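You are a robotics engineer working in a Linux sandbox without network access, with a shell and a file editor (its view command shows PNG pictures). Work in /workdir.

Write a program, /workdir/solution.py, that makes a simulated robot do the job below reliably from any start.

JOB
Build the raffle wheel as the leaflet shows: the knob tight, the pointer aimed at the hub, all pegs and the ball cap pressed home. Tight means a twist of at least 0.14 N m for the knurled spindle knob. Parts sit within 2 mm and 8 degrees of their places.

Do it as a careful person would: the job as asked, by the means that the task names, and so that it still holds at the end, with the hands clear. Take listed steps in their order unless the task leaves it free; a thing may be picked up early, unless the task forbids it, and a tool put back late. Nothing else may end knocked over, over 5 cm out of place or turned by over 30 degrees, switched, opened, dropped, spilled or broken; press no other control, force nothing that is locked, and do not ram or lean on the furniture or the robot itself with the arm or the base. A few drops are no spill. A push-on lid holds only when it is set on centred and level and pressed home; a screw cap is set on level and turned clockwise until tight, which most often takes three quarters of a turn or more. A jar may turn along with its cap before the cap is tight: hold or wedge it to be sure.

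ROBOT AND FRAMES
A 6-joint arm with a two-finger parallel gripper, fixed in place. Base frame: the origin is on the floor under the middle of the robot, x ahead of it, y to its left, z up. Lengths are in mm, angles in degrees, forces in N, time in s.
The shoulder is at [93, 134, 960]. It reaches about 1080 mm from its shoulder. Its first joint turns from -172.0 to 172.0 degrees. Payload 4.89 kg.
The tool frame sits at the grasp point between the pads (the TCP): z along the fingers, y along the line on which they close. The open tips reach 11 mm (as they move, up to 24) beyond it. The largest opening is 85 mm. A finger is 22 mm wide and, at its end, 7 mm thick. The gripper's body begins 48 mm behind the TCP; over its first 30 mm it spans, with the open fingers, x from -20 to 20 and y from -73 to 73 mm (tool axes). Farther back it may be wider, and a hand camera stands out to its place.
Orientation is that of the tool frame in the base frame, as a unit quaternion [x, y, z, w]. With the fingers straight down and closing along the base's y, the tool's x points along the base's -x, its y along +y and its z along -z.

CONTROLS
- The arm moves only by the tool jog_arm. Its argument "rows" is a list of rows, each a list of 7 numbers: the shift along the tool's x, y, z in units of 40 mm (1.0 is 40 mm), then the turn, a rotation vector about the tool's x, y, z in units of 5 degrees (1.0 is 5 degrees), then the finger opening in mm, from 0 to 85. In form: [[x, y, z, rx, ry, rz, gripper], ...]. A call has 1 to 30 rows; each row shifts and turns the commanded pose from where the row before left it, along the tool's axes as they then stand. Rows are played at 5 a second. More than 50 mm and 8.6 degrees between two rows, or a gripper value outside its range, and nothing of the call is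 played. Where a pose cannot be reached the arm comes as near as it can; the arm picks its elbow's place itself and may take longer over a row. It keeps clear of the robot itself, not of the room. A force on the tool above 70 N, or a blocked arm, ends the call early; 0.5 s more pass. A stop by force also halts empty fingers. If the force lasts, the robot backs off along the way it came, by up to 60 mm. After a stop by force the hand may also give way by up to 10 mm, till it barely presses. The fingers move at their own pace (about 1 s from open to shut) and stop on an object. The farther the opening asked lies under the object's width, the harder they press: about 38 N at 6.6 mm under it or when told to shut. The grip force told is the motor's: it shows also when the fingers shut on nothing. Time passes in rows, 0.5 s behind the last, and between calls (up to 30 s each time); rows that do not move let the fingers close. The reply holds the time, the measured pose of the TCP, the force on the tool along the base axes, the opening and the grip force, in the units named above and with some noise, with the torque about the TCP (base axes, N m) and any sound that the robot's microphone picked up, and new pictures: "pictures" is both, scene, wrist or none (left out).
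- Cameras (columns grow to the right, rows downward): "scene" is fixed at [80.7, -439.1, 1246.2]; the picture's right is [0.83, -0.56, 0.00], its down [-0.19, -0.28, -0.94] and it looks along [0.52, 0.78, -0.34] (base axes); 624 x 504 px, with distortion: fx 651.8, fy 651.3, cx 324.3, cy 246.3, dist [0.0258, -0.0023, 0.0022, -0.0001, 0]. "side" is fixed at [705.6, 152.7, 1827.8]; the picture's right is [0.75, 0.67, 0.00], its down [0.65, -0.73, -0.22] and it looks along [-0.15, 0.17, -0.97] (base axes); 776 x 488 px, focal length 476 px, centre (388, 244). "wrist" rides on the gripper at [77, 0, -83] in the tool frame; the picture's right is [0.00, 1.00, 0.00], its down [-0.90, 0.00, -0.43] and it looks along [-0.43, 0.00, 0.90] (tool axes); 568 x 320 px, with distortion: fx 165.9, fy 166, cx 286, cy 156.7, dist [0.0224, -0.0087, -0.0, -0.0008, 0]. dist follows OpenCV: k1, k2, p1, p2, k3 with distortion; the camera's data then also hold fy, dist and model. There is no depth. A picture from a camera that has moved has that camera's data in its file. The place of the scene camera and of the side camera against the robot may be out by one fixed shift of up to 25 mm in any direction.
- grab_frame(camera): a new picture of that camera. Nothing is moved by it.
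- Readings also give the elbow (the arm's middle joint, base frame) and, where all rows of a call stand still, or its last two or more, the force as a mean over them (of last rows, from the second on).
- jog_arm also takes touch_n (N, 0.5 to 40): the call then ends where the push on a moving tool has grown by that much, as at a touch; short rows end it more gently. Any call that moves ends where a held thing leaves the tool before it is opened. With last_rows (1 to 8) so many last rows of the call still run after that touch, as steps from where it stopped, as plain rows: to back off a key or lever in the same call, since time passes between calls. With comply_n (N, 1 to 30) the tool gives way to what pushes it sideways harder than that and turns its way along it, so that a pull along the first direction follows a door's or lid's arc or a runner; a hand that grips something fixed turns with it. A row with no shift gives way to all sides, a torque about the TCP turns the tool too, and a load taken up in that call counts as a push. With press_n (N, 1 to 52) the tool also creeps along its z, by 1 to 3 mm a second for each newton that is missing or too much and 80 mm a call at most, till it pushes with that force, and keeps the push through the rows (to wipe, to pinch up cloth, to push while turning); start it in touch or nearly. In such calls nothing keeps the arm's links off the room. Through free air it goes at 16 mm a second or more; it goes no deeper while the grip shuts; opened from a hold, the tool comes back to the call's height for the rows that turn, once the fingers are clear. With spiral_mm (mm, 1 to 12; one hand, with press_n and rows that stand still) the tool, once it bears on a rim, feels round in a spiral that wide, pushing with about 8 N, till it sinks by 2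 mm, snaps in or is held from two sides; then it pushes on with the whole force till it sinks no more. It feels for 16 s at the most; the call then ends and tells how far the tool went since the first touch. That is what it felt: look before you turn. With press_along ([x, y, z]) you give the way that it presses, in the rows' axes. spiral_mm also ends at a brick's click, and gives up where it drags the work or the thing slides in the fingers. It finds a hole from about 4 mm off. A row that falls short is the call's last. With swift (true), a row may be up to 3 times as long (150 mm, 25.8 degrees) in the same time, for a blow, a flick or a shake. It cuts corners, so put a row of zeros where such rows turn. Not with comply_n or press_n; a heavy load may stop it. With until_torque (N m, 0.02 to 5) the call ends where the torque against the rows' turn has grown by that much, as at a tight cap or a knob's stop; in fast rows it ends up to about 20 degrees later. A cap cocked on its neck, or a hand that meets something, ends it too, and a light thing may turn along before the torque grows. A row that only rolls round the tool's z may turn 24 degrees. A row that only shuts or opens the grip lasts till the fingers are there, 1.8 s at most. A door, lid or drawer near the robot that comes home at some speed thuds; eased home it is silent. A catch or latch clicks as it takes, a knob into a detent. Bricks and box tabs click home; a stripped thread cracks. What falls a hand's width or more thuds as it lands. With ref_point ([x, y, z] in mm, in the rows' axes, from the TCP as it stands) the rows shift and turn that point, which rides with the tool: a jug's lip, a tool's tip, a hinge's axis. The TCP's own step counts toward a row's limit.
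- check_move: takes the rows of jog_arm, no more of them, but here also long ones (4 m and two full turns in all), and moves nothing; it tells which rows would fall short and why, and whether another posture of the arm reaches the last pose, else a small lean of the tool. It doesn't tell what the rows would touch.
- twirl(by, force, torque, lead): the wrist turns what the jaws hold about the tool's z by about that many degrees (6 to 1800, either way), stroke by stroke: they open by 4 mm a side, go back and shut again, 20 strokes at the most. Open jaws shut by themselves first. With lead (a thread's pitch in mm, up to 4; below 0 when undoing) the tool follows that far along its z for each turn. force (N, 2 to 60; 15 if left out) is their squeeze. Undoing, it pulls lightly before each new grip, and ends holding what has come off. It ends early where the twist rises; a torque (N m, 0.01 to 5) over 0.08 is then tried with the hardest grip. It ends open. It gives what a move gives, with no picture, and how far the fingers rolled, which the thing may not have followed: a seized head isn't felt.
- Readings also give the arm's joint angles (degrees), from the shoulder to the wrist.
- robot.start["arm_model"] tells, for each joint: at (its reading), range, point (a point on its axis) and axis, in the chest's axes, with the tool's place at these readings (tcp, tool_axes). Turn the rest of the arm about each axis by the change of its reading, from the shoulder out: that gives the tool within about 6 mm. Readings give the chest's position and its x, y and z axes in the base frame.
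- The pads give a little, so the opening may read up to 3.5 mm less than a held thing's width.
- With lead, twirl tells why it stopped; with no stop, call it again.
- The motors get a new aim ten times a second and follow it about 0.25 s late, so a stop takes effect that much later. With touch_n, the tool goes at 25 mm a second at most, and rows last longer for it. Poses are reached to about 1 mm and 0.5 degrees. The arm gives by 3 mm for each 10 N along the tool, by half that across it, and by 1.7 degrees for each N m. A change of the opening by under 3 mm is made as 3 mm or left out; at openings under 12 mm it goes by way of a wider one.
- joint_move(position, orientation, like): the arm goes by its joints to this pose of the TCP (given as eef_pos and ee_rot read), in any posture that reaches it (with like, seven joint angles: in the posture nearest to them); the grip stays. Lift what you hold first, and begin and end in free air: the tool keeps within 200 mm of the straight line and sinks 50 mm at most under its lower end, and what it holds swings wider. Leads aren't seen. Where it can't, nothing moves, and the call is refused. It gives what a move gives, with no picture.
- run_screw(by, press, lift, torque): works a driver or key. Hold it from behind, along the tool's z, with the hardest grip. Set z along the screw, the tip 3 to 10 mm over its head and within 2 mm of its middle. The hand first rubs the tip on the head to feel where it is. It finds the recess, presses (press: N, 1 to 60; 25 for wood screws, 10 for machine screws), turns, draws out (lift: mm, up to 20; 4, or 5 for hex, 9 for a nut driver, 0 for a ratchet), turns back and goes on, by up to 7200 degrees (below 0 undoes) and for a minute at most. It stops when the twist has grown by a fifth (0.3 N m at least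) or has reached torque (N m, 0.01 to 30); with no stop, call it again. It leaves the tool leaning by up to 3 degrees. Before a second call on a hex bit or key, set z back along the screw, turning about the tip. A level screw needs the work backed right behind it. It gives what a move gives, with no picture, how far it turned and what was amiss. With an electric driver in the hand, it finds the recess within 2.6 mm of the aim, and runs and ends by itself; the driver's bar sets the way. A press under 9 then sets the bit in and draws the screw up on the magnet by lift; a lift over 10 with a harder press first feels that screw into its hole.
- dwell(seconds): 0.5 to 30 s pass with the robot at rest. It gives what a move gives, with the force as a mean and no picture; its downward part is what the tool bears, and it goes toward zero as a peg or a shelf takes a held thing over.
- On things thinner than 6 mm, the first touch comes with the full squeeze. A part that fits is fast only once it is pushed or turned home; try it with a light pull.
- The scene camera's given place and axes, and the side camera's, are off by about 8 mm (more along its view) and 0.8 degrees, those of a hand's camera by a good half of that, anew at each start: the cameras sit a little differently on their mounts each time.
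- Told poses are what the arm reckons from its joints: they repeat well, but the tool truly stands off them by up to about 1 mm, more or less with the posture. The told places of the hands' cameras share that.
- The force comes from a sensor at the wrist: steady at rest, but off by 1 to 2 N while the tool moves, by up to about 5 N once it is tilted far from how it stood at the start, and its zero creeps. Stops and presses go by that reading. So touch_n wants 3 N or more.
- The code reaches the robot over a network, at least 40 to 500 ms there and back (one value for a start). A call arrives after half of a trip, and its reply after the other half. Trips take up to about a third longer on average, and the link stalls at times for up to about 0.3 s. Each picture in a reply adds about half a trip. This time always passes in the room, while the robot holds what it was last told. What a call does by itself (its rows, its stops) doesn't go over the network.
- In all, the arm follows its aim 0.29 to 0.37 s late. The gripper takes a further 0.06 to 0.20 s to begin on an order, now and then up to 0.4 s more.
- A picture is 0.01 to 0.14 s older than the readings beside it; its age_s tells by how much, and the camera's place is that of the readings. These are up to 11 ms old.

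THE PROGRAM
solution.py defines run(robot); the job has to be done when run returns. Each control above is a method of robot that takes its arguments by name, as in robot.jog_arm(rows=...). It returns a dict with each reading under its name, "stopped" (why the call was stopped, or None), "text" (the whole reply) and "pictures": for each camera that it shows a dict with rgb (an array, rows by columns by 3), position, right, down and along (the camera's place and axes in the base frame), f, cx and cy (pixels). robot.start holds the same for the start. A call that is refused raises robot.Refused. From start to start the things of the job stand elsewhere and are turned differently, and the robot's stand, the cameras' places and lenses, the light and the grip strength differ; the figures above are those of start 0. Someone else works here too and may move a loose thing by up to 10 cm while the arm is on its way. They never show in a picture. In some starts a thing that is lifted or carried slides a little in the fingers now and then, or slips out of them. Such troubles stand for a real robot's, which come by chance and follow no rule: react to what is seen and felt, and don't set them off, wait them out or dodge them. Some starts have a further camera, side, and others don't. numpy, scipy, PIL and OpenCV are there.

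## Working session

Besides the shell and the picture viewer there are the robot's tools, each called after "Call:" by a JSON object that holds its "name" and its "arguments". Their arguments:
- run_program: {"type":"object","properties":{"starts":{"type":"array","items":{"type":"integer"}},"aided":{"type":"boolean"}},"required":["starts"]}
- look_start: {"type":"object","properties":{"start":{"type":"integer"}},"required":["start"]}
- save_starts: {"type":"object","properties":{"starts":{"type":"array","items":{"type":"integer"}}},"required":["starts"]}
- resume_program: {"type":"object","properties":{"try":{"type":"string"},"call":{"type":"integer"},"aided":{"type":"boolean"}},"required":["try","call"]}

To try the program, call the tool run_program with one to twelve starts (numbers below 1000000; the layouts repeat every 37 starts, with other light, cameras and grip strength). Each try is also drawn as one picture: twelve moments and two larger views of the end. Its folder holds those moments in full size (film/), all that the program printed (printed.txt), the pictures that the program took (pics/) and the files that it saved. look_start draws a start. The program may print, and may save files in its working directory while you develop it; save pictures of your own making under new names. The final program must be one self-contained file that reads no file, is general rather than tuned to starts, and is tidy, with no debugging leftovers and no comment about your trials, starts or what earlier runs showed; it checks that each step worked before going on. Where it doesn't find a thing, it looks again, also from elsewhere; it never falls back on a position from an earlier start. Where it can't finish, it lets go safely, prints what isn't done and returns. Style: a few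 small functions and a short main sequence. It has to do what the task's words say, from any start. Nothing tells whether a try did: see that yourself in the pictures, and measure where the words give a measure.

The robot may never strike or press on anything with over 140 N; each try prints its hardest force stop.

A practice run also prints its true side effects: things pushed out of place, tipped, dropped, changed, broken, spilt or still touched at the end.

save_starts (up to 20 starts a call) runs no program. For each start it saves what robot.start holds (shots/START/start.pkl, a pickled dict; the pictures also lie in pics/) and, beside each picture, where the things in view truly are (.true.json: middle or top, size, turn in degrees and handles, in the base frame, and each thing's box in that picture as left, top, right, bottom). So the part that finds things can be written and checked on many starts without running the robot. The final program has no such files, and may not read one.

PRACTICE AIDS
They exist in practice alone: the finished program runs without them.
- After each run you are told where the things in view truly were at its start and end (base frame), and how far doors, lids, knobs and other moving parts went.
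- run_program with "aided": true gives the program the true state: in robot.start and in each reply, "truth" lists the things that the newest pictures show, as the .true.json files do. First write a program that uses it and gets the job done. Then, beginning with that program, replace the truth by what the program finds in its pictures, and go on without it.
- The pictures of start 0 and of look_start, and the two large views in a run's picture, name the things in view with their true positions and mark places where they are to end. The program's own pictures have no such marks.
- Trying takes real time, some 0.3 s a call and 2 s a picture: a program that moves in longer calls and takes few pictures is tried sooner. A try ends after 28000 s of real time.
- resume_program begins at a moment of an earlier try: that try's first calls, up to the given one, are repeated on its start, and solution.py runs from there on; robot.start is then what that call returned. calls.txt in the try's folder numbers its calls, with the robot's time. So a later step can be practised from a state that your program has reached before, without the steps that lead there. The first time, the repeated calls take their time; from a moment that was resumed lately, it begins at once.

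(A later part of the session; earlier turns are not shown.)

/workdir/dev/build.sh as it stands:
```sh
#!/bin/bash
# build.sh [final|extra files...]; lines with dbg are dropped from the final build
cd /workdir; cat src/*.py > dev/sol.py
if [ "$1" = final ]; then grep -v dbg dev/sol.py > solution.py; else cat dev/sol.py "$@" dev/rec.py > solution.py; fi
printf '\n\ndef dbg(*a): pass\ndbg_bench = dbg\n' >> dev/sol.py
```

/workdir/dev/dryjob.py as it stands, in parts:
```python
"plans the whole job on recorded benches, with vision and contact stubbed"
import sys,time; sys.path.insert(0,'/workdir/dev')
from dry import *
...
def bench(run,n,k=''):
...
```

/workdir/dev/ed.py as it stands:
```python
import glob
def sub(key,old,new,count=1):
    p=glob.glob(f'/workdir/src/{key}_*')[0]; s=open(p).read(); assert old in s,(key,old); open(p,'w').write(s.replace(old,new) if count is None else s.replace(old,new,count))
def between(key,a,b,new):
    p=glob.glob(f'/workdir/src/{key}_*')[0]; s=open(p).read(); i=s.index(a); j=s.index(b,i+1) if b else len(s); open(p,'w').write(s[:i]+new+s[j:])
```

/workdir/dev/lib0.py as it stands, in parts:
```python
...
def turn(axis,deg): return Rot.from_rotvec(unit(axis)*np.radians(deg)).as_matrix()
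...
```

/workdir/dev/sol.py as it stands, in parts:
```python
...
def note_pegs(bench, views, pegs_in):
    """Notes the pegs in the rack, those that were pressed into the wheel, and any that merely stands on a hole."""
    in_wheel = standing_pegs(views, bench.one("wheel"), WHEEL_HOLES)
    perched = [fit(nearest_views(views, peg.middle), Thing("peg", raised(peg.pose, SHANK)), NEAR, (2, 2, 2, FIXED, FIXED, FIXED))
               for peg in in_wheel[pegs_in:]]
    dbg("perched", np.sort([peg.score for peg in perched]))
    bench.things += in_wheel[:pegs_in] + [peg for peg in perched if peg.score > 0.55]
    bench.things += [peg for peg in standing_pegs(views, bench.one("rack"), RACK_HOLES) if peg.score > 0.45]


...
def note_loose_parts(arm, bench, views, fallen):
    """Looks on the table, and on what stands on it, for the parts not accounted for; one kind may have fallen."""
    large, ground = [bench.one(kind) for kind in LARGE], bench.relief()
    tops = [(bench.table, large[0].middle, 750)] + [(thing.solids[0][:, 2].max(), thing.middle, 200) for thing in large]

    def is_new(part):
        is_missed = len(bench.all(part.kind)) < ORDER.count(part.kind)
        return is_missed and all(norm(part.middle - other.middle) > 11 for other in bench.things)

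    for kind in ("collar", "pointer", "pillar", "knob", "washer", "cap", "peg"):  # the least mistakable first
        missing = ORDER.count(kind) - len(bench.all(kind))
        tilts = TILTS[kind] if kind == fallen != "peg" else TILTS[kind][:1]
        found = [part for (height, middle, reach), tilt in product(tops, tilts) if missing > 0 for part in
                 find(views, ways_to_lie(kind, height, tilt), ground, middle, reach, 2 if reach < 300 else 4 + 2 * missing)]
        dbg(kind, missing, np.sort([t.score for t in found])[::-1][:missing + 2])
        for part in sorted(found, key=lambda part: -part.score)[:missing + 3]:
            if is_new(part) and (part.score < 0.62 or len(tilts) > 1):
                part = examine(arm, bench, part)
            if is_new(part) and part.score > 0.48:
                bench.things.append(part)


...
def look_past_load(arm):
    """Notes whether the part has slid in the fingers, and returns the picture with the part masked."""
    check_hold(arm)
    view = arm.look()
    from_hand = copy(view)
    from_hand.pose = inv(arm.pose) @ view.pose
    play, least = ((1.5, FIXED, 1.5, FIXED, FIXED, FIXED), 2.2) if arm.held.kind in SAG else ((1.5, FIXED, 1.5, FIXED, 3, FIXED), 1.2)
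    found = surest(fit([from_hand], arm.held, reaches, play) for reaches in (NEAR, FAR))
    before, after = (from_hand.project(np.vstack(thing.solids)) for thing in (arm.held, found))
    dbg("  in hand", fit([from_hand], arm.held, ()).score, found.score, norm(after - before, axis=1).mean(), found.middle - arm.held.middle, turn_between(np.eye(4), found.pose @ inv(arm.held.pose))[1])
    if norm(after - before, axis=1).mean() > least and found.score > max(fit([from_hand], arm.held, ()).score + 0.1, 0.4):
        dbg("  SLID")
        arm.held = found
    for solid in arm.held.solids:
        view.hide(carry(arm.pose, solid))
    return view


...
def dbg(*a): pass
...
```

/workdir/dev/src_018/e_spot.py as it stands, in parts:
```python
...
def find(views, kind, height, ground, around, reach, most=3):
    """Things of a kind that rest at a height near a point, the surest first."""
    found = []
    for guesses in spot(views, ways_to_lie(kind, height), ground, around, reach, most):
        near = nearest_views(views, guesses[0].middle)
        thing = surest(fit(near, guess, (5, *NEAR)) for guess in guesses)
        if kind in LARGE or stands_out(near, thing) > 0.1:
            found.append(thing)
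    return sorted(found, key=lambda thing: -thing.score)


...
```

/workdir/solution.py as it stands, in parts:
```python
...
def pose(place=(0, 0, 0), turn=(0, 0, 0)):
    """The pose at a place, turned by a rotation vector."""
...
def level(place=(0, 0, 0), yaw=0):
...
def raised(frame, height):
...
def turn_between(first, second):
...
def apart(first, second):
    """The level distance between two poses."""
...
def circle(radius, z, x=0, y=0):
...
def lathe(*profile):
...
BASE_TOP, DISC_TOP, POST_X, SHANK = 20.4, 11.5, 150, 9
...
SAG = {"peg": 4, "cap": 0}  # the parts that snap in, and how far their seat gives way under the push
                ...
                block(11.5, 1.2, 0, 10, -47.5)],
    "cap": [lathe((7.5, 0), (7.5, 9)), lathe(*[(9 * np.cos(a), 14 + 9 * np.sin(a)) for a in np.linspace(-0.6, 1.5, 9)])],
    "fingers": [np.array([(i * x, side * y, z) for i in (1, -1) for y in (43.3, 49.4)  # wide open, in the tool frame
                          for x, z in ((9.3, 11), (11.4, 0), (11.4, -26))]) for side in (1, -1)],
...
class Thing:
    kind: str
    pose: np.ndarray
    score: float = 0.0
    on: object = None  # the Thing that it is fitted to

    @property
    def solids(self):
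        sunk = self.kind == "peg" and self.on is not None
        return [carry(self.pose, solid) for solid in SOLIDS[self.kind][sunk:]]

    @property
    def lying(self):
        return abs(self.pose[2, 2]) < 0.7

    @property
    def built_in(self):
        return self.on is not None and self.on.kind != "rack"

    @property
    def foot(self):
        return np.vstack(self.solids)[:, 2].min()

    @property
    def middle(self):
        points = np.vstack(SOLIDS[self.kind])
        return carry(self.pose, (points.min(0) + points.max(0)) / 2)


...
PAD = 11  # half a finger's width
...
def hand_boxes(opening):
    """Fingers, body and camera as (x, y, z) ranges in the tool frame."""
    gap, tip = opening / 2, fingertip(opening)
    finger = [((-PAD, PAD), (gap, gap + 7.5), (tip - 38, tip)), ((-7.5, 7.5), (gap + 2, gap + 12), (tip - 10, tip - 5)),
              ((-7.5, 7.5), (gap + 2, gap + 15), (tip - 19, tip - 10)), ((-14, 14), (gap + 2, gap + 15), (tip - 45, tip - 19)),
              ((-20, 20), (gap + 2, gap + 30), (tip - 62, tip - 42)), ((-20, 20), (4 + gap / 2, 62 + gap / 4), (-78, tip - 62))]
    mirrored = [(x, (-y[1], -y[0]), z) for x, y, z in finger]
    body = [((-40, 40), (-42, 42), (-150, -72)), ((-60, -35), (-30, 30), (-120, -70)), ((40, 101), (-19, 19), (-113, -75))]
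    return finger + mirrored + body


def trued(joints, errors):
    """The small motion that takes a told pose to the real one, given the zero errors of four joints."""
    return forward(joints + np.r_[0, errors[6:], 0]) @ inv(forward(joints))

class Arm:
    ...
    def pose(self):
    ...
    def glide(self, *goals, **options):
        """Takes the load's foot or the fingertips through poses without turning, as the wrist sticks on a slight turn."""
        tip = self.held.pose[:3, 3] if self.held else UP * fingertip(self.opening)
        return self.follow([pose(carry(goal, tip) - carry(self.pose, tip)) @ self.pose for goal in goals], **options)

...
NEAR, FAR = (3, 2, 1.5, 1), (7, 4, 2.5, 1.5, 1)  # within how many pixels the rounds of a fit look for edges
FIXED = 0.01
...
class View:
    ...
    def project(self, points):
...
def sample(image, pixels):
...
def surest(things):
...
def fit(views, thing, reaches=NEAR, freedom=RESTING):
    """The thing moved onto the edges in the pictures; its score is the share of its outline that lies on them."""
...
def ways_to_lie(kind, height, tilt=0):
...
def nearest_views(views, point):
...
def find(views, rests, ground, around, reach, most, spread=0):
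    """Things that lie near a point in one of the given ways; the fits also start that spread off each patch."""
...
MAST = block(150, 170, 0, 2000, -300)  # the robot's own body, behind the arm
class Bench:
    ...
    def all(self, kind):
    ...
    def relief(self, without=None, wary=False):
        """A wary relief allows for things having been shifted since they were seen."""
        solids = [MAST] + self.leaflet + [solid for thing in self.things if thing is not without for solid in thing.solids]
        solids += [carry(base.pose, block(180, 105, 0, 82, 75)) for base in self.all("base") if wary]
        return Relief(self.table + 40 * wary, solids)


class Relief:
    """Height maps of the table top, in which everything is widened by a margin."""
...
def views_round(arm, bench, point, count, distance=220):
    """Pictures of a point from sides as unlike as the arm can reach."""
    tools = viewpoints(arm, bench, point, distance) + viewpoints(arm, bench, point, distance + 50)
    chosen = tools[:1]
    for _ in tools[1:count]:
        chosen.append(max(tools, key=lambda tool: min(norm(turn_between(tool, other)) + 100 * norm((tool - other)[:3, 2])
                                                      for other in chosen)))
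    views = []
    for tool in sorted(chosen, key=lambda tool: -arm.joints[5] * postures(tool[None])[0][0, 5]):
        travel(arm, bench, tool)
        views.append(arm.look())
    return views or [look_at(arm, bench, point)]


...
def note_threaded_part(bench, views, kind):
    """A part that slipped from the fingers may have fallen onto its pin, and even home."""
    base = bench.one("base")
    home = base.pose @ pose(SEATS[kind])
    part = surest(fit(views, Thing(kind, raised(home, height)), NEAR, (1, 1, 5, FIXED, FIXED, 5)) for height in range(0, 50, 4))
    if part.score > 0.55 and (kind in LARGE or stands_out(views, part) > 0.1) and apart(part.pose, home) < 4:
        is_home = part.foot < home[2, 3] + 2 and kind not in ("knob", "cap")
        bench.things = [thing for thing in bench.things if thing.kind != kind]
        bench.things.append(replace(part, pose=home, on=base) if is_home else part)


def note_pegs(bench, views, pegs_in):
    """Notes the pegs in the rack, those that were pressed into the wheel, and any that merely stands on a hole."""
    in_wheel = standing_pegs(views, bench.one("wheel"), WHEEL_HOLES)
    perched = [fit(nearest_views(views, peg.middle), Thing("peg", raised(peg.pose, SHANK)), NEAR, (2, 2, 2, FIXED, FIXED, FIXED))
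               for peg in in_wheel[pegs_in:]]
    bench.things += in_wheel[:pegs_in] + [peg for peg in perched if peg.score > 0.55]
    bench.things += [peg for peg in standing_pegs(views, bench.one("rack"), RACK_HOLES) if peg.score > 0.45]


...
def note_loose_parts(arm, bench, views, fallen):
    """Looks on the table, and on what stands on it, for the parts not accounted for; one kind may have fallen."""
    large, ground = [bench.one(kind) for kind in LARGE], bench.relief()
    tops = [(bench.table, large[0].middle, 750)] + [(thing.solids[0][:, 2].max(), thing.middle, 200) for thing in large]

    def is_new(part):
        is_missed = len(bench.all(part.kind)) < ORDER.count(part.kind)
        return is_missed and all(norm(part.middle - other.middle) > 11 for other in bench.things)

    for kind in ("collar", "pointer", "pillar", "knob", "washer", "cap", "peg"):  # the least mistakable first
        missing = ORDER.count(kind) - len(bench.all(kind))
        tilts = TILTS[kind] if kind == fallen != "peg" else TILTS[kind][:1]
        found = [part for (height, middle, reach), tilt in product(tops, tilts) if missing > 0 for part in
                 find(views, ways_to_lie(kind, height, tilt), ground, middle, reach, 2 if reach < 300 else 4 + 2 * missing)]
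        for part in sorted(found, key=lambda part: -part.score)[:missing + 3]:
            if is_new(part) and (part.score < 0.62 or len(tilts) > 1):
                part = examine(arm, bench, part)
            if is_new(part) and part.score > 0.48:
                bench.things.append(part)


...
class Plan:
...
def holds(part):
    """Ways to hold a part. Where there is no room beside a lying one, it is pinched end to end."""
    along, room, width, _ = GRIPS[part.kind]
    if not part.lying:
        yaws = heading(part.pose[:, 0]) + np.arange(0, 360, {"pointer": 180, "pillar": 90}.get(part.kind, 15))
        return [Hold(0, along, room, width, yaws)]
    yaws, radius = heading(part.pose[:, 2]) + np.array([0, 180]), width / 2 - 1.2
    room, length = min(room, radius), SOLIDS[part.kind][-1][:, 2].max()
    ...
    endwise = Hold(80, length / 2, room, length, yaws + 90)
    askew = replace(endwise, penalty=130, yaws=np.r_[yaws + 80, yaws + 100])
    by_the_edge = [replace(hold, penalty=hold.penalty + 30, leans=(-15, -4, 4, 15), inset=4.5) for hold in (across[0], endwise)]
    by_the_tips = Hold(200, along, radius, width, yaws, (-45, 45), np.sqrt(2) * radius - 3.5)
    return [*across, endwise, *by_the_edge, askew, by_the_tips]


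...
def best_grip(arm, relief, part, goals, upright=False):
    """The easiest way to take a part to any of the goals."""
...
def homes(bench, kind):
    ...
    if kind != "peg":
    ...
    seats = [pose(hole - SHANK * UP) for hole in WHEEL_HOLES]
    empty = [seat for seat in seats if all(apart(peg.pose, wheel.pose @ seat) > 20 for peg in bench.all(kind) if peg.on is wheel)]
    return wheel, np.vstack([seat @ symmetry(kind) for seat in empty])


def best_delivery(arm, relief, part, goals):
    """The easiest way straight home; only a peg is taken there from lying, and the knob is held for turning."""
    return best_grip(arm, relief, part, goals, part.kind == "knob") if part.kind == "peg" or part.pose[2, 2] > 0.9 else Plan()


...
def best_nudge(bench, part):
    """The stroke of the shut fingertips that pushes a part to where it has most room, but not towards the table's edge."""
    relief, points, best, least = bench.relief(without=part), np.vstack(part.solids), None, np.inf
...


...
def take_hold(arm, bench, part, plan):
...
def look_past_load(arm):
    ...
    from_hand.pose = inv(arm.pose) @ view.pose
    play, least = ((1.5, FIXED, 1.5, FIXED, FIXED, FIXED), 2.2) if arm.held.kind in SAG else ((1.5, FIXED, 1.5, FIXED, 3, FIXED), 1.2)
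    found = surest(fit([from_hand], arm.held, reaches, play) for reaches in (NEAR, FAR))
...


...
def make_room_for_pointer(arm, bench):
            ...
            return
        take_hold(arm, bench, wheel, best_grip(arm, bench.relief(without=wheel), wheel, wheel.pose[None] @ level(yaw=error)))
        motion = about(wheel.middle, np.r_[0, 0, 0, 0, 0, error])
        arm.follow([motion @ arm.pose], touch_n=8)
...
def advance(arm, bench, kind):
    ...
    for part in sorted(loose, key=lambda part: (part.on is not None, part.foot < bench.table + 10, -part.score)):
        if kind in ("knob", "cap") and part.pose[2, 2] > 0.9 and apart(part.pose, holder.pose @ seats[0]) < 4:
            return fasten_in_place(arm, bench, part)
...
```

```bash
cd /workdir; cat src/a_geo.py src/d_view.py src/e_spot.py | grep -v dbg
```

```text
"""Builds the raffle wheel: collar, wheel, washer, knob, twelve pegs, pillar, pointer and ball cap.

Things are found by their colour and measured by fitting their outlines to the hand camera's pictures.
Lengths are in mm, angles in degrees and forces in N; a pose is a 4 x 4 matrix in the base frame.
"""
from copy import copy, deepcopy
from dataclasses import dataclass, replace
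from functools import cache
from itertools import combinations, product

import cv2
import numpy as np
from numpy.linalg import inv, norm
from scipy.optimize import least_squares
from scipy.spatial.transform import Rotation


class Setback(Exception):
    """An attempt did not work; the step may be tried again."""


# ---------------------------------------------------------------- geometry

UP = np.array([0.0, 0.0, 1.0])


def pose(place=(0, 0, 0), turn=(0, 0, 0)):
    """The pose at a place, turned by a rotation vector."""
    result = np.eye(4)
    result[:3, :3] = cv2.Rodrigues(np.radians(np.array(turn, float)))[0]
    result[:3, 3] = place
    return result


def level(place=(0, 0, 0), yaw=0):
    return pose(place, UP * yaw)


def hand_pose(place, yaw, lean):
    """Fingers down, then leaning towards the heading yaw; a lean below zero raises the camera."""
    return level(place, yaw) @ pose(turn=(0, 180 - lean, 0))


def raised(frame, height):
    return pose(UP * height) @ frame


def carry(frame, points):
    return np.asarray(points) @ frame[:3, :3].T + frame[:3, 3]


def unit(vector):
    return vector / (norm(vector, axis=-1, keepdims=True) + 1e-9)


def heading(vector):
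    return np.degrees(np.arctan2(vector[1], vector[0]))


def wrap(angle, period=360):
    return (angle + period / 2) % period - period / 2


def turn_between(first, second):
    return Rotation.from_matrix(first[:3, :3].T @ second[:3, :3]).as_rotvec(degrees=True)


def apart(first, second):
    """The level distance between two poses."""
    return norm(first[:2, 3] - second[:2, 3])


def circle(radius, z, x=0, y=0):
    angle = np.linspace(0, 2 * np.pi, 21 + int(radius))
    return np.column_stack([x + radius * np.cos(angle), y + radius * np.sin(angle), z + 0 * angle])


def square(half_x, half_y, z, x=0):
    return np.array([[x + i * half_x, j * half_y, z] for i, j in ((1, 1), (-1, 1), (-1, -1), (1, -1), (1, 1))], float)


def lathe(*profile):
    return np.vstack([circle(radius, z) for radius, z in profile])


def block(half_x, half_y, bottom, top, x=0):
    return np.vstack([square(half_x, half_y, bottom, x), square(half_x, half_y, top, x)])


# ---------------------------------------------------------------- pictures

EDGE_COLOURS = np.array([[0.25, 0.25, 0.25], [1, -1, 0], [0.5, 0.5, -1]], np.float32)  # hue counts more than shade
NEAR, FAR = (3, 2, 1.5, 1), (7, 4, 2.5, 1.5, 1)  # within how many pixels the rounds of a fit look for edges
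FIXED = 0.01
RESTING = (20, 20, FIXED, FIXED, FIXED, 20)  # how far a fit may shift a thing along x, y and z, and turn it about them
ROCKING = (20, 20, 0.5, 0.3, 0.3, 20)
SLIDING = (2, 2, FIXED, FIXED, FIXED, FIXED)


class View:
    """One picture with its camera; in the hand camera's, the fingers are masked."""

    def __init__(self, picture, arm=None):
        self.rgb = picture["rgb"].astype(np.float32)
        self.lens = np.array([[picture["f"], 0, picture["cx"]], [0, picture.get("fy", picture["f"]), picture["cy"]], [0, 0, 1]])
        self.dist = np.array(picture.get("dist", np.zeros(5)), float)
        axes = Rotation.from_matrix(np.column_stack([picture[axis] for axis in ("right", "down", "along")]))
        self.pose = pose(picture["position"], axes.as_rotvec(degrees=True))
        self.clear = np.pad(np.ones(np.subtract(self.rgb.shape[:2], 8), np.float32), 4)
        if arm:
            self.joints, self.told = arm.joints, arm.told @ arm.mount
            self.correct(arm.errors)
            for box in hand_boxes(arm.reply["width"])[:-3] + [((-23, 23), (-40, 40), (-60, -48))]:
                self.hide(carry(arm.pose, list(product(*box))))

    def correct(self, errors):
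        self.pose = trued(self.joints, errors) @ self.told @ pose(errors[:3], errors[3:6])
        return self

    def hide(self, solid):
        hull = cv2.convexHull(self.project(solid).round().astype(np.int32))
        cv2.polylines(cv2.fillConvexPoly(self.clear, hull, 0), [hull], True, 0, 3)

    def project(self, points):
        local = (points - self.pose[:3, 3]) @ self.pose[:3, :3]
        x, y = (local[..., i] / np.maximum(local[..., 2], 1) for i in (0, 1))
        k1, k2, p1, p2, k3 = self.dist
        r2 = np.minimum(x * x + y * y, 4.5)
        gain = 1 + r2 * (k1 + r2 * (k2 + r2 * k3)) + 2 * np.clip(p1 * y + p2 * x, -0.1, 0.1)
        return np.stack([x * gain + p2 * r2, y * gain + p1 * r2], -1) * self.lens.diagonal()[:2] + self.lens[:2, 2]

    def rays(self, pixels):
        flat = cv2.undistortPoints(np.array(pixels, float).reshape(-1, 1, 2), self.lens, self.dist)[:, 0]
        return unit(np.column_stack([flat, np.ones(len(flat))]) @ self.pose[:3, :3].T)

    def from_above(self, grid):
        """The colours at a grid of points, and where they are in view."""
        pixels = self.project(grid)
        return sample(self.rgb, pixels), sample(self.clear, pixels) > 0.9


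def sample(image, pixels):
    where = np.array(pixels, np.float32, ndmin=3).clip(-9, 9999)
    return cv2.remap(image, where, None, cv2.INTER_CUBIC).reshape(pixels.shape[:-1] + image.shape[2:])


def level_grid(middle, reach, cell):
    steps = np.arange(-reach, reach + cell / 2, cell)
    return np.stack(np.meshgrid(steps, steps, [0.0]), -1)[:, :, 0] + middle


def outline(view, thing):
    """Points on a thing's silhouette and marks that it does not hide itself, with their normals in the picture."""
    solids = thing.solids
    rims = [solid[cv2.convexHull(view.project(solid).astype(np.float32), returnPoints=False)[:, 0]] for solid in solids]
    lines = [np.vstack([rim, rim[:1]]) for rim in rims]
    facing = unit(view.pose[:3, 3] - thing.pose[:3, 3]) @ thing.pose[:3, 2]
    if abs(facing) > 0.1:
        lines += [carry(thing.pose, mark) for mark in (MARKS if facing > 0 else UNDERSIDES).get(thing.kind, ())]
    points, normals, owners = [], [], []
    for owner, line in enumerate(lines):
        pixels = view.project(line)
        legs = np.diff(pixels, axis=0)
        run = np.r_[0, np.cumsum(norm(np.diff(pixels.clip(-100, 700), axis=0), axis=1) + 1e-6)]
        count = int(np.clip(run[-1] / 1.5, 6, 400 if thing.kind == "base" else 150))
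        leg, part = np.divmod(np.interp((np.arange(count) + 0.5) * run[-1] / count, run, np.arange(len(run))), 1)
        leg = leg.astype(int)
        points.append(line[leg] + part[:, None] * (line[leg + 1] - line[leg]))
        normals.append(unit(legs[leg, ::-1] * (1, -1)))
        owners.append(np.full(count, owner))
    points, normals, owners = np.vstack(points), np.vstack(normals), np.concatenate(owners)
    pixels, shown = view.project(points), np.ones(len(points), bool)
    in_front = (owners >= len(solids)) & (facing < 0 or thing.kind in PINS.values())
    for owner, line in enumerate(lines[:len(solids)]):
        corners = view.project(line)
        outward = unit(np.diff(corners, axis=0)[:, ::-1] * (1, -1))
        covered = (pixels @ outward.T - (corners[1:] * outward).sum(1)).max(1) < 0.3
        if owner or thing.kind not in MARKS:  # what rises from a marked first piece shows against it
            shown &= ~covered | (owners == owner) | in_front
    return points[shown], normals[shown]


def find_edges(view, pixels, normals, reach, flatten):
    """How far along each normal the strongest colour edge lies, and whether there is one."""
    along = np.arange(-reach - 0.75, reach + 0.8, 0.25)
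    colours = sample(view.rgb, pixels[:, None] + normals[:, None] * along[:, None])
    colours = colours @ EDGE_COLOURS.T * (150 / (np.abs(colours).mean(2, keepdims=True) + 8)) ** flatten
    slope, along = norm(colours[:, 4:] - colours[:, :-4], axis=2), along[3:-3]
    before, here, after = slope[:, :-2], slope[:, 1:-1], slope[:, 2:]
    peaks = here * (here >= before) * (here > after) * (1 - 0.4 * (along / reach) ** 2)
    best = np.arange(len(peaks)), peaks.argmax(1)
    fine = 0.125 * (before - after)[best] / np.minimum((before - 2 * here + after)[best], -1e-6)
    return along[best[1]] + fine.clip(-0.2, 0.2), peaks[best] > 5


def match(view, thing, reach):
    """Outline points with an edge near them, their normals, those edges' pixels, and the count of points in view."""
    points, normals = outline(view, thing)
    pixels = view.project(points)
    seen = sample(view.clear, pixels) > 0.9
    offset, found = find_edges(view, pixels, normals, reach, 0.75 if thing.kind == "peg" else 0.3)
    use = seen & found
    return points[use], normals[use], (pixels + normals * offset[:, None])[use], seen


def misfit(view, matched, motion=np.eye(4)):
    points, normals, edges, _ = matched
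    return ((view.project(carry(motion, points)) - edges) * normals).sum(1)


def about(middle, change):
    """The motion by a shift and a turn (six numbers) about a point."""
    return pose(middle + change[:3], change[3:]) @ pose(-middle)


def surest(things):
    return max(things, key=lambda thing: thing.score, default=None)


def fit(views, thing, reaches=NEAR, freedom=RESTING):
    """The thing moved onto the edges in the pictures; its score is the share of its outline that lies on them."""
    thing, total = replace(thing), np.zeros(6)
    stiffness = np.diag(1 / np.square(freedom))
    for reach in reaches:
        matches = [(view, match(view, thing, reach)) for view in views]
        middle, change = thing.solids[-1].mean(0), np.zeros(6)
        gaps = [np.concatenate([misfit(*pair, about(middle, probe)) for pair in matches]) for probe in np.eye(7, 6) * 0.1]
        slopes = (np.array(gaps[:6]) - gaps[6]) / 0.1
        for scale in (reach, reach / 2, reach / 4):
            weighted = slopes / (1 + ((gaps[6] + change @ slopes) / scale) ** 2)
            change = -np.linalg.solve(weighted @ slopes.T + stiffness, weighted @ gaps[6] + stiffness @ total)
        thing.pose, total = about(middle, change) @ thing.pose, total + change
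    matches = [(view, match(view, thing, 2.2)) for view in views]
    seen = np.concatenate([matched[3] for _, matched in matches])
    on_edge = sum(np.clip(1.5 - 1.25 * np.abs(misfit(*pair)), 0, 1).sum() for pair in matches)
    return replace(thing, score=on_edge / max(seen.sum(), min(0.7 * len(seen) / len(views), 60)))


# ---------------------------------------------------------------- finding things

TINTS = {  # weights of log(red / green), log(green / blue) and log(green) that set each kind off against the table
    "wheel": (1, 0, 0), "base": (0.5, -0.5, -0.3), "rack": (0, 1, -0.3),
    "collar": (-0.5, 1, 0), "knob": (-0.5, 1, 0), "pointer": (-0.5, 1, 0),
    "washer": (-0.3, -0.5, 0), "pillar": (-1, 0, 0), "cap": (0.5, 0, 0), "peg": (-1.5, -1.5, 0),
}
LARGE = ("base", "wheel", "rack")
LEAFLET_TOP = 270


def shades(rgb):
    return np.log(np.maximum(rgb, 0) + 8) @ np.float32([[1, 0, 0], [-1, 1, 1], [0, -1, 0]])


def stencils(thing, cell):
    """Masks from above, about the thing's middle, of where its tint should be and where not."""
    middle, border = thing.middle, 4
    size = int(np.abs(np.vstack(thing.solids) - middle)[:, :2].max() / cell) + border + 2
    inside = np.zeros((2 * size + 1, 2 * size + 1), np.float32)
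    for solid in thing.solids:
        cv2.fillConvexPoly(inside, cv2.convexHull(((solid - middle)[:, :2] / cell + size).round().astype(np.int32)), 1)
    ring = cv2.dilate(inside, cv2.getStructuringElement(cv2.MORPH_ELLIPSE, (2 * border + 1,) * 2)) - inside
    local = np.moveaxis(carry(inv(thing.pose), level_grid(middle, size * cell, cell)), 2, 0)
    if thing.kind == "wheel":  # red sectors against green ones
        wave = np.cos(np.radians(3 * heading(local)))
        return inside * (wave > 0.8), inside * (wave < -0.8)
    bare = norm(local[:2], axis=0) > 115 if thing.kind == "base" else 1  # the wheel may be on it
    return cv2.erode(inside, None) * bare, ring


def tint_map(views, kind, grid):
    """The tint that most pictures agree on at each point of a grid, and where enough of them show it."""
    tints = np.sort([np.where(seen, shades(rgb) @ np.float32(TINTS[kind]), np.inf)
                     for rgb, seen in (view.from_above(grid) for view in views)], axis=0)
    count = np.isfinite(tints).sum(0)
    seen = count >= (2 if len(views) > 3 else 1)
    return np.where(seen, np.take_along_axis(tints, (count[None] - 1) // 2, 0)[0], 0), seen


def spot(views, rests, ground, around, reach, most):
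    """For each patch of a kind's tint near a point, a few guesses at how the thing rests there."""
    kind, foot = rests[0].kind, rests[0].foot
    cell = 5 if kind in LARGE else 2
    grid = level_grid((*around[:2], min(rests[0].middle[2], foot + 14)), reach, cell)
    tint, seen = tint_map(views, kind, grid)
    tint = cv2.medianBlur(tint, 5) if kind in LARGE else tint
    free = np.abs(ground.height(grid, 0) - foot) < 3
    seen &= free | (kind not in LARGE)
    layers, contrasts = np.dstack([seen, seen * tint, seen * tint ** 2]), []
    for rest in rests:
        sums = [cv2.filter2D(layers, -1, mask / mask.sum(), borderType=0) for mask in stencils(rest, cell)]
        share, mean, power = np.moveaxis(sums, 3, 0)
        mean, power = mean / np.maximum(share, 0.05), power / np.maximum(share, 0.05)
        contrasts.append((mean[0] - mean[1]) / np.sqrt(np.abs(power - mean ** 2).sum(0) + 0.02) * share.min(0))
    contrasts = np.array(contrasts) * free * (norm(grid - SHOULDER, axis=2) < 1130)
    groups = np.array_split(range(len(rests)), min(len(rests), 3))
    for _ in range(most):
        best = contrasts.max(0)
        if best.max() < (1 if kind in ("base", "wheel") else 0.6):
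            return
        near = norm(grid - grid[best == best.max()][0], axis=2) < 4 * cell ** 2
        guesses = []
        for group in groups:
            local = contrasts[:, near][group]
            which, where = np.unravel_index(local.argmax(), local.shape)
            rest = rests[group[which]]
            guesses.append(Thing(kind, pose((grid[near][where] - rest.middle) * (1, 1, 0)) @ rest.pose))
        contrasts[:, near] = 0
        yield guesses


def stands_out(views, thing):
    """By how much the thing has more of its tint than what lies round it."""
    gains = []
    for view in views:
        rim = cv2.convexHull(view.project(max(thing.solids, key=lambda solid: np.ptp(solid, axis=0).prod())).astype(np.float32))[:, 0]
        inner, outer = (rim.mean(0) + share * (rim - rim.mean(0)) for share in (0.7, 1.4))
        if sample(view.clear, inner).mean() > 0.8:
            gains.append(np.median(shades(sample(view.rgb, inner)), 0) - np.median(shades(sample(view.rgb, outer)), 0))
    return np.median(gains, 0) @ TINTS[thing.kind] if gains else 0


def ways_to_lie(kind, height, tilt=0):
    period, step = {"wheel": (120, 15), "base": (360, 8), "rack": (180, 10)}.get(kind, (SYMMETRY.get(kind, 1), 15))
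    return [at_rest(kind, UP * height, yaw, tilt) for yaw in range(0, 360 if tilt % 180 else period, step)]


def nearest_views(views, point):
    def distance(view):
        return norm(view.pose[:3, 3] - point) + 1000 * (1 - sample(view.clear, view.project(point + circle(15, 0))).mean())
    return sorted(views, key=distance)[:5]


def find(views, rests, ground, around, reach, most, spread=0):
    """Things that lie near a point in one of the given ways; the fits also start that spread off each patch."""
    found, shifts = [], level_grid((0, 0, 0), spread, spread or 1).reshape(-1, 3)
    for guesses in spot(views, rests, ground, around, reach, most):
        near = nearest_views(views, guesses[0].middle)
        starts = [replace(guess, pose=pose(shift) @ guess.pose) for guess in guesses for shift in shifts]
        thing = surest(fit(near, start, (5, *NEAR)) for start in starts)
        if thing.kind in LARGE or stands_out(near, thing) > 0.1:
            found.append(thing)
    return found


def features(view):
    grey = cv2.normalize(np.log(view.rgb.mean(2) + 8), None, 0, 255, cv2.NORM_MINMAX).astype(np.uint8)
    keys, looks = cv2.SIFT_create(contrastThreshold=0.02).detectAndCompute(grey, view.clear.astype(np.uint8))
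    return view.pose[:3, 3], view.rays([key.pt for key in keys] + [(0, 0)]), looks


def point_cloud(views):
    """The places of features that show in two pictures."""
    points, marked = [np.zeros(3)], [found for found in map(features, views) if len(found[1]) > 5]
    for (eye, rays, looks), (other_eye, other_rays, other_looks) in combinations(marked, 2):
        for best, second in cv2.BFMatcher().knnMatch(looks, other_looks, 2):
            if best.distance < 0.85 * second.distance and norm(other_eye - eye) > 50:
                pair = np.column_stack([rays[best.queryIdx], -other_rays[best.trainIdx]])
                depths = np.linalg.lstsq(pair, other_eye - eye, rcond=None)[0]
                if norm(eye + pair @ depths - other_eye) < 5 and depths.min() > 60:
                    points.append(eye + depths[0] * pair[:, 0])
    return np.array(points)


def find_leaflet(views, table):
    """The leaflet on its stand as a flight of steps; it is the slanting plane with the most features."""
    slant, width, planes = np.tan(np.radians(30)), 435, []
    points = point_cloud(views) - UP * table
    points = points[(points[:, 2] > 30) & (points[:, 2] < LEAFLET_TOP)]
    for yaw in range(360):
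        x, y, z = carry(level(yaw=-yaw), points).T
        counts, bounds = np.histogram(x - slant * z, np.arange(300, 1400, 4))
        foot = bounds[np.convolve(counts, np.ones(3), "same").argmax()] + 2
        planes.append((y[np.abs(x - slant * z - foot) < 6], foot, yaw))
    across, foot, yaw = max(planes, key=lambda plane: len(plane[0]))
    if len(across) < 40:
        raise Setback("the leaflet was not found")
    left, right = np.percentile(across, (2, 98))
    frame = level(UP * table, yaw) @ pose((foot, (left + right) / 2, 0))
    half = width - min(right - left, width) / 2
    return [carry(frame, block(100 - slant * z / 2, half, 0, z + 10, 100 + slant * z / 2)) for z in range(0, LEAFLET_TOP, 10)]
```

```bash
cd /workdir; cat > /tmp/e.py <<'E'
import sys; sys.path.insert(0,'/workdir/dev')
from ed import *
sub('b','''(7.5, 9)), lathe(*[(9''','''(7.5, 9)),
            lathe(*[(9''')
between('c','    finger = [((-PAD','    return finger + mirrored','''    finger = [((-PAD, PAD), (gap, gap + 7.5), (tip - 38, tip)),
              ((-7.5, 7.5), (gap + 2, gap + 12), (tip - 10, tip - 5)),
              ((-7.5, 7.5), (gap + 2, gap + 15), (tip - 19, tip - 10)),
              ((-14, 14), (gap + 2, gap + 15), (tip - 45, tip - 19)),
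              ((-20, 20), (gap + 2, gap + 30), (tip - 62, tip - 42)),
              ((-20, 20), (4 + gap / 2, 62 + gap / 4), (-78, tip - 62))]
    mirrored = [(x, (-y[1], -y[0]), z) for x, y, z in finger]
    body = [((-40, 40), (-42, 42), (-150, -72)),
            ((-60, -35), (-30, 30), (-120, -70)),
            ((40, 101), (-19, 19), (-113, -75))]
''')
sub('c','''"""Takes the load's foot or the fingertips through poses without turning, as the wrist sticks on a slight turn."""''','''"""Shifts the load's foot or the fingertips through poses; the wrist would stick on a slight turn."""''')
sub('d','''        self.lens = np.array([[picture["f"], 0, picture["cx"]], [0, picture.get("fy", picture["f"]), picture["cy"]], [0, 0, 1]])
''','''        fx, fy = picture["f"], picture.get("fy", picture["f"])
        self.lens = np.array([[fx, 0, picture["cx"]], [0, fy, picture["cy"]], [0, 0, 1]])
''')
sub('d','''for pair in matches]) for probe in''','''for pair in matches])
                for probe in''')
sub('e','''    gains = []
    for view in views:
        rim = cv2.convexHull(view.project(max(thing.solids, key=lambda solid: np.ptp(solid, axis=0).prod())).astype(np.float32))[:, 0]
''','''    body, gains = max(thing.solids, key=lambda solid: np.ptp(solid, axis=0).prod()), []
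    for view in views:
        rim = cv2.convexHull(view.project(body).astype(np.float32))[:, 0]
''')
sub('e','''        return norm(view.pose[:3, 3] - point) + 1000 * (1 - sample(view.clear, view.project(point + circle(15, 0))).mean())
''','''        hidden = 1 - sample(view.clear, view.project(point + circle(15, 0))).mean()
        return norm(view.pose[:3, 3] - point) + 1000 * hidden

''')
sub('e','''100 + slant * z / 2)) for z in''','''100 + slant * z / 2))
            for z in''')
sub('f','''        solids = [MAST] + self.leaflet + [solid for thing in self.things if thing is not without for solid in thing.solids]
''','''        solids = [solid for thing in self.things if thing is not without for solid in thing.solids]
''')
sub('f','Relief(self.table + 40 * wary, solids)','Relief(self.table + 40 * wary, [MAST] + self.leaflet + solids)')
sub('g','''    """Pictures of a point from sides as unlike as the arm can reach."""
''','''    """Pictures of a point from sides as unlike as the arm can reach."""
    def novelty(tool):
        return min(norm(turn_between(tool, other)) + 100 * norm((tool - other)[:3, 2]) for other in chosen)

''')
between('g','        chosen.append(max(tools','    views = []\n    for tool in sorted','''        chosen.append(max(tools, key=novelty))
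''')
sub('g','''(1, 1, 5, FIXED, FIXED, 5)) for height in''','''(1, 1, 5, FIXED, FIXED, 5))
                  for height in''')
between('g','    perched = [fit(','    dbg("perched"','''    perched = [Thing("peg", raised(peg.pose, SHANK)) for peg in in_wheel[pegs_in:]]
    perched = [fit(nearest_views(views, peg.middle), peg, NEAR, (2, 2, 2, FIXED, FIXED, FIXED)) for peg in perched]
''')
between('g','        found = [part for (height, middle, reach), tilt','        dbg(kind, missing','''        found = []
        for (height, middle, reach), tilt in product(tops, tilts if missing > 0 else ()):
            most = 2 if reach < 300 else 4 + 2 * missing
            found += find(views, ways_to_lie(kind, height, tilt), ground, middle, reach, most)
''')
sub('h','''inset=4.5) for hold in''','''inset=4.5)
                   for hold in''')
sub('h','''    empty = [seat for seat in seats if all(apart(peg.pose, wheel.pose @ seat) > 20 for peg in bench.all(kind) if peg.on is wheel)]
''','''    pegs = [peg for peg in bench.all(kind) if peg.on is wheel]
    empty = [seat for seat in seats if all(apart(peg.pose, wheel.pose @ seat) > 20 for peg in pegs)]
''')
sub('h','''    return best_grip(arm, relief, part, goals, part.kind == "knob") if part.kind == "peg" or part.pose[2, 2] > 0.9 else Plan()
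''','''    if part.kind != "peg" and not part.upright:
        return Plan()
    return best_grip(arm, relief, part, goals, part.kind == "knob")
''')
sub('b','''    @property
    def lying(self):''','''    @property
    def upright(self):
        return self.pose[2, 2] > 0.9

    @property
    def lying(self):''')
sub('i','part.pose[2, 2] > 0.9 and apart','part.upright and apart')
sub('h','''"""The stroke of the shut fingertips that pushes a part to where it has most room, but not towards the table's edge."""''','''"""The stroke of the shut fingertips that pushes a part to where it has most room, away from the table's edge."""''')
between('i','    play, least = ((1.5','        dbg("  SLID")','''    swivel, least = (FIXED, 2.2) if arm.held.kind in SAG else (3, 1.2)  # degrees, and pixels that count as a slide
    play = (1.5, FIXED, 1.5, FIXED, swivel, FIXED)
    found = surest(fit([from_hand], arm.held, reaches, play) for reaches in (NEAR, FAR))
    before, after = (from_hand.project(np.vstack(thing.solids)) for thing in (arm.held, found))
    dbg("  in hand", fit([from_hand], arm.held, ()).score, found.score, norm(after - before, axis=1).mean(), found.middle - arm.held.middle, turn_between(np.eye(4), found.pose @ inv(arm.held.pose))[1])
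    fits_better = found.score > max(fit([from_hand], arm.held, ()).score + 0.1, 0.4)
    if fits_better and norm(after - before, axis=1).mean() > least:
''')
sub('i','''        take_hold(arm, bench, wheel, best_grip(arm, bench.relief(without=wheel), wheel, wheel.pose[None] @ level(yaw=error)))
''','''        plan = best_grip(arm, bench.relief(without=wheel), wheel, wheel.pose[None] @ level(yaw=error))
        take_hold(arm, bench, wheel, plan)
''')
E
python /tmp/e.py; dev/build.sh final; awk 'length>120' solution.py; dev/build.sh; timeout 500 python dev/dryjob.py '021_start190'; grep -E "wheel off|twirl|threaded|SETBACK" runs/021_start124/dbg.txt | cut -c1-120
```

```text
190 t=561 cpu=15 (13)col0 (113)whe-30 (32)was0 (13)kno0 (133)pegL45 (121)pegL30 (126)pegL30 (20)peg-30 (21)peg-30 (20)peg-30 (21)peg-30 (23)peg-30 (20)peg-30 (20)peg-30 (23)peg-30 (26)peg-30 (48)pil0 (40)poi0 (50)cap-15
[168 269] SETBACK STAGED knob
[192 304] threaded knob 0.92 0.65 [ 0.27 -0.2   7.26]
[216 406]    twirl None
[217 460]    twirl None
[218 524]    twirl the twist at the wrist rose to the torque asked for
[742 1321] SETBACK there was no room to grip the peg
[862 1502]   wheel off by 13.17
[874 1519]   wheel off by -0.06
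[876 1520]   wheel off by -13.12
[888 1538]   wheel off by 0.22
[964 1627] SETBACK STAGED cap 
[988 1657] threaded cap 0.94 0.4 [-0.49 -0.07  0.85]
```

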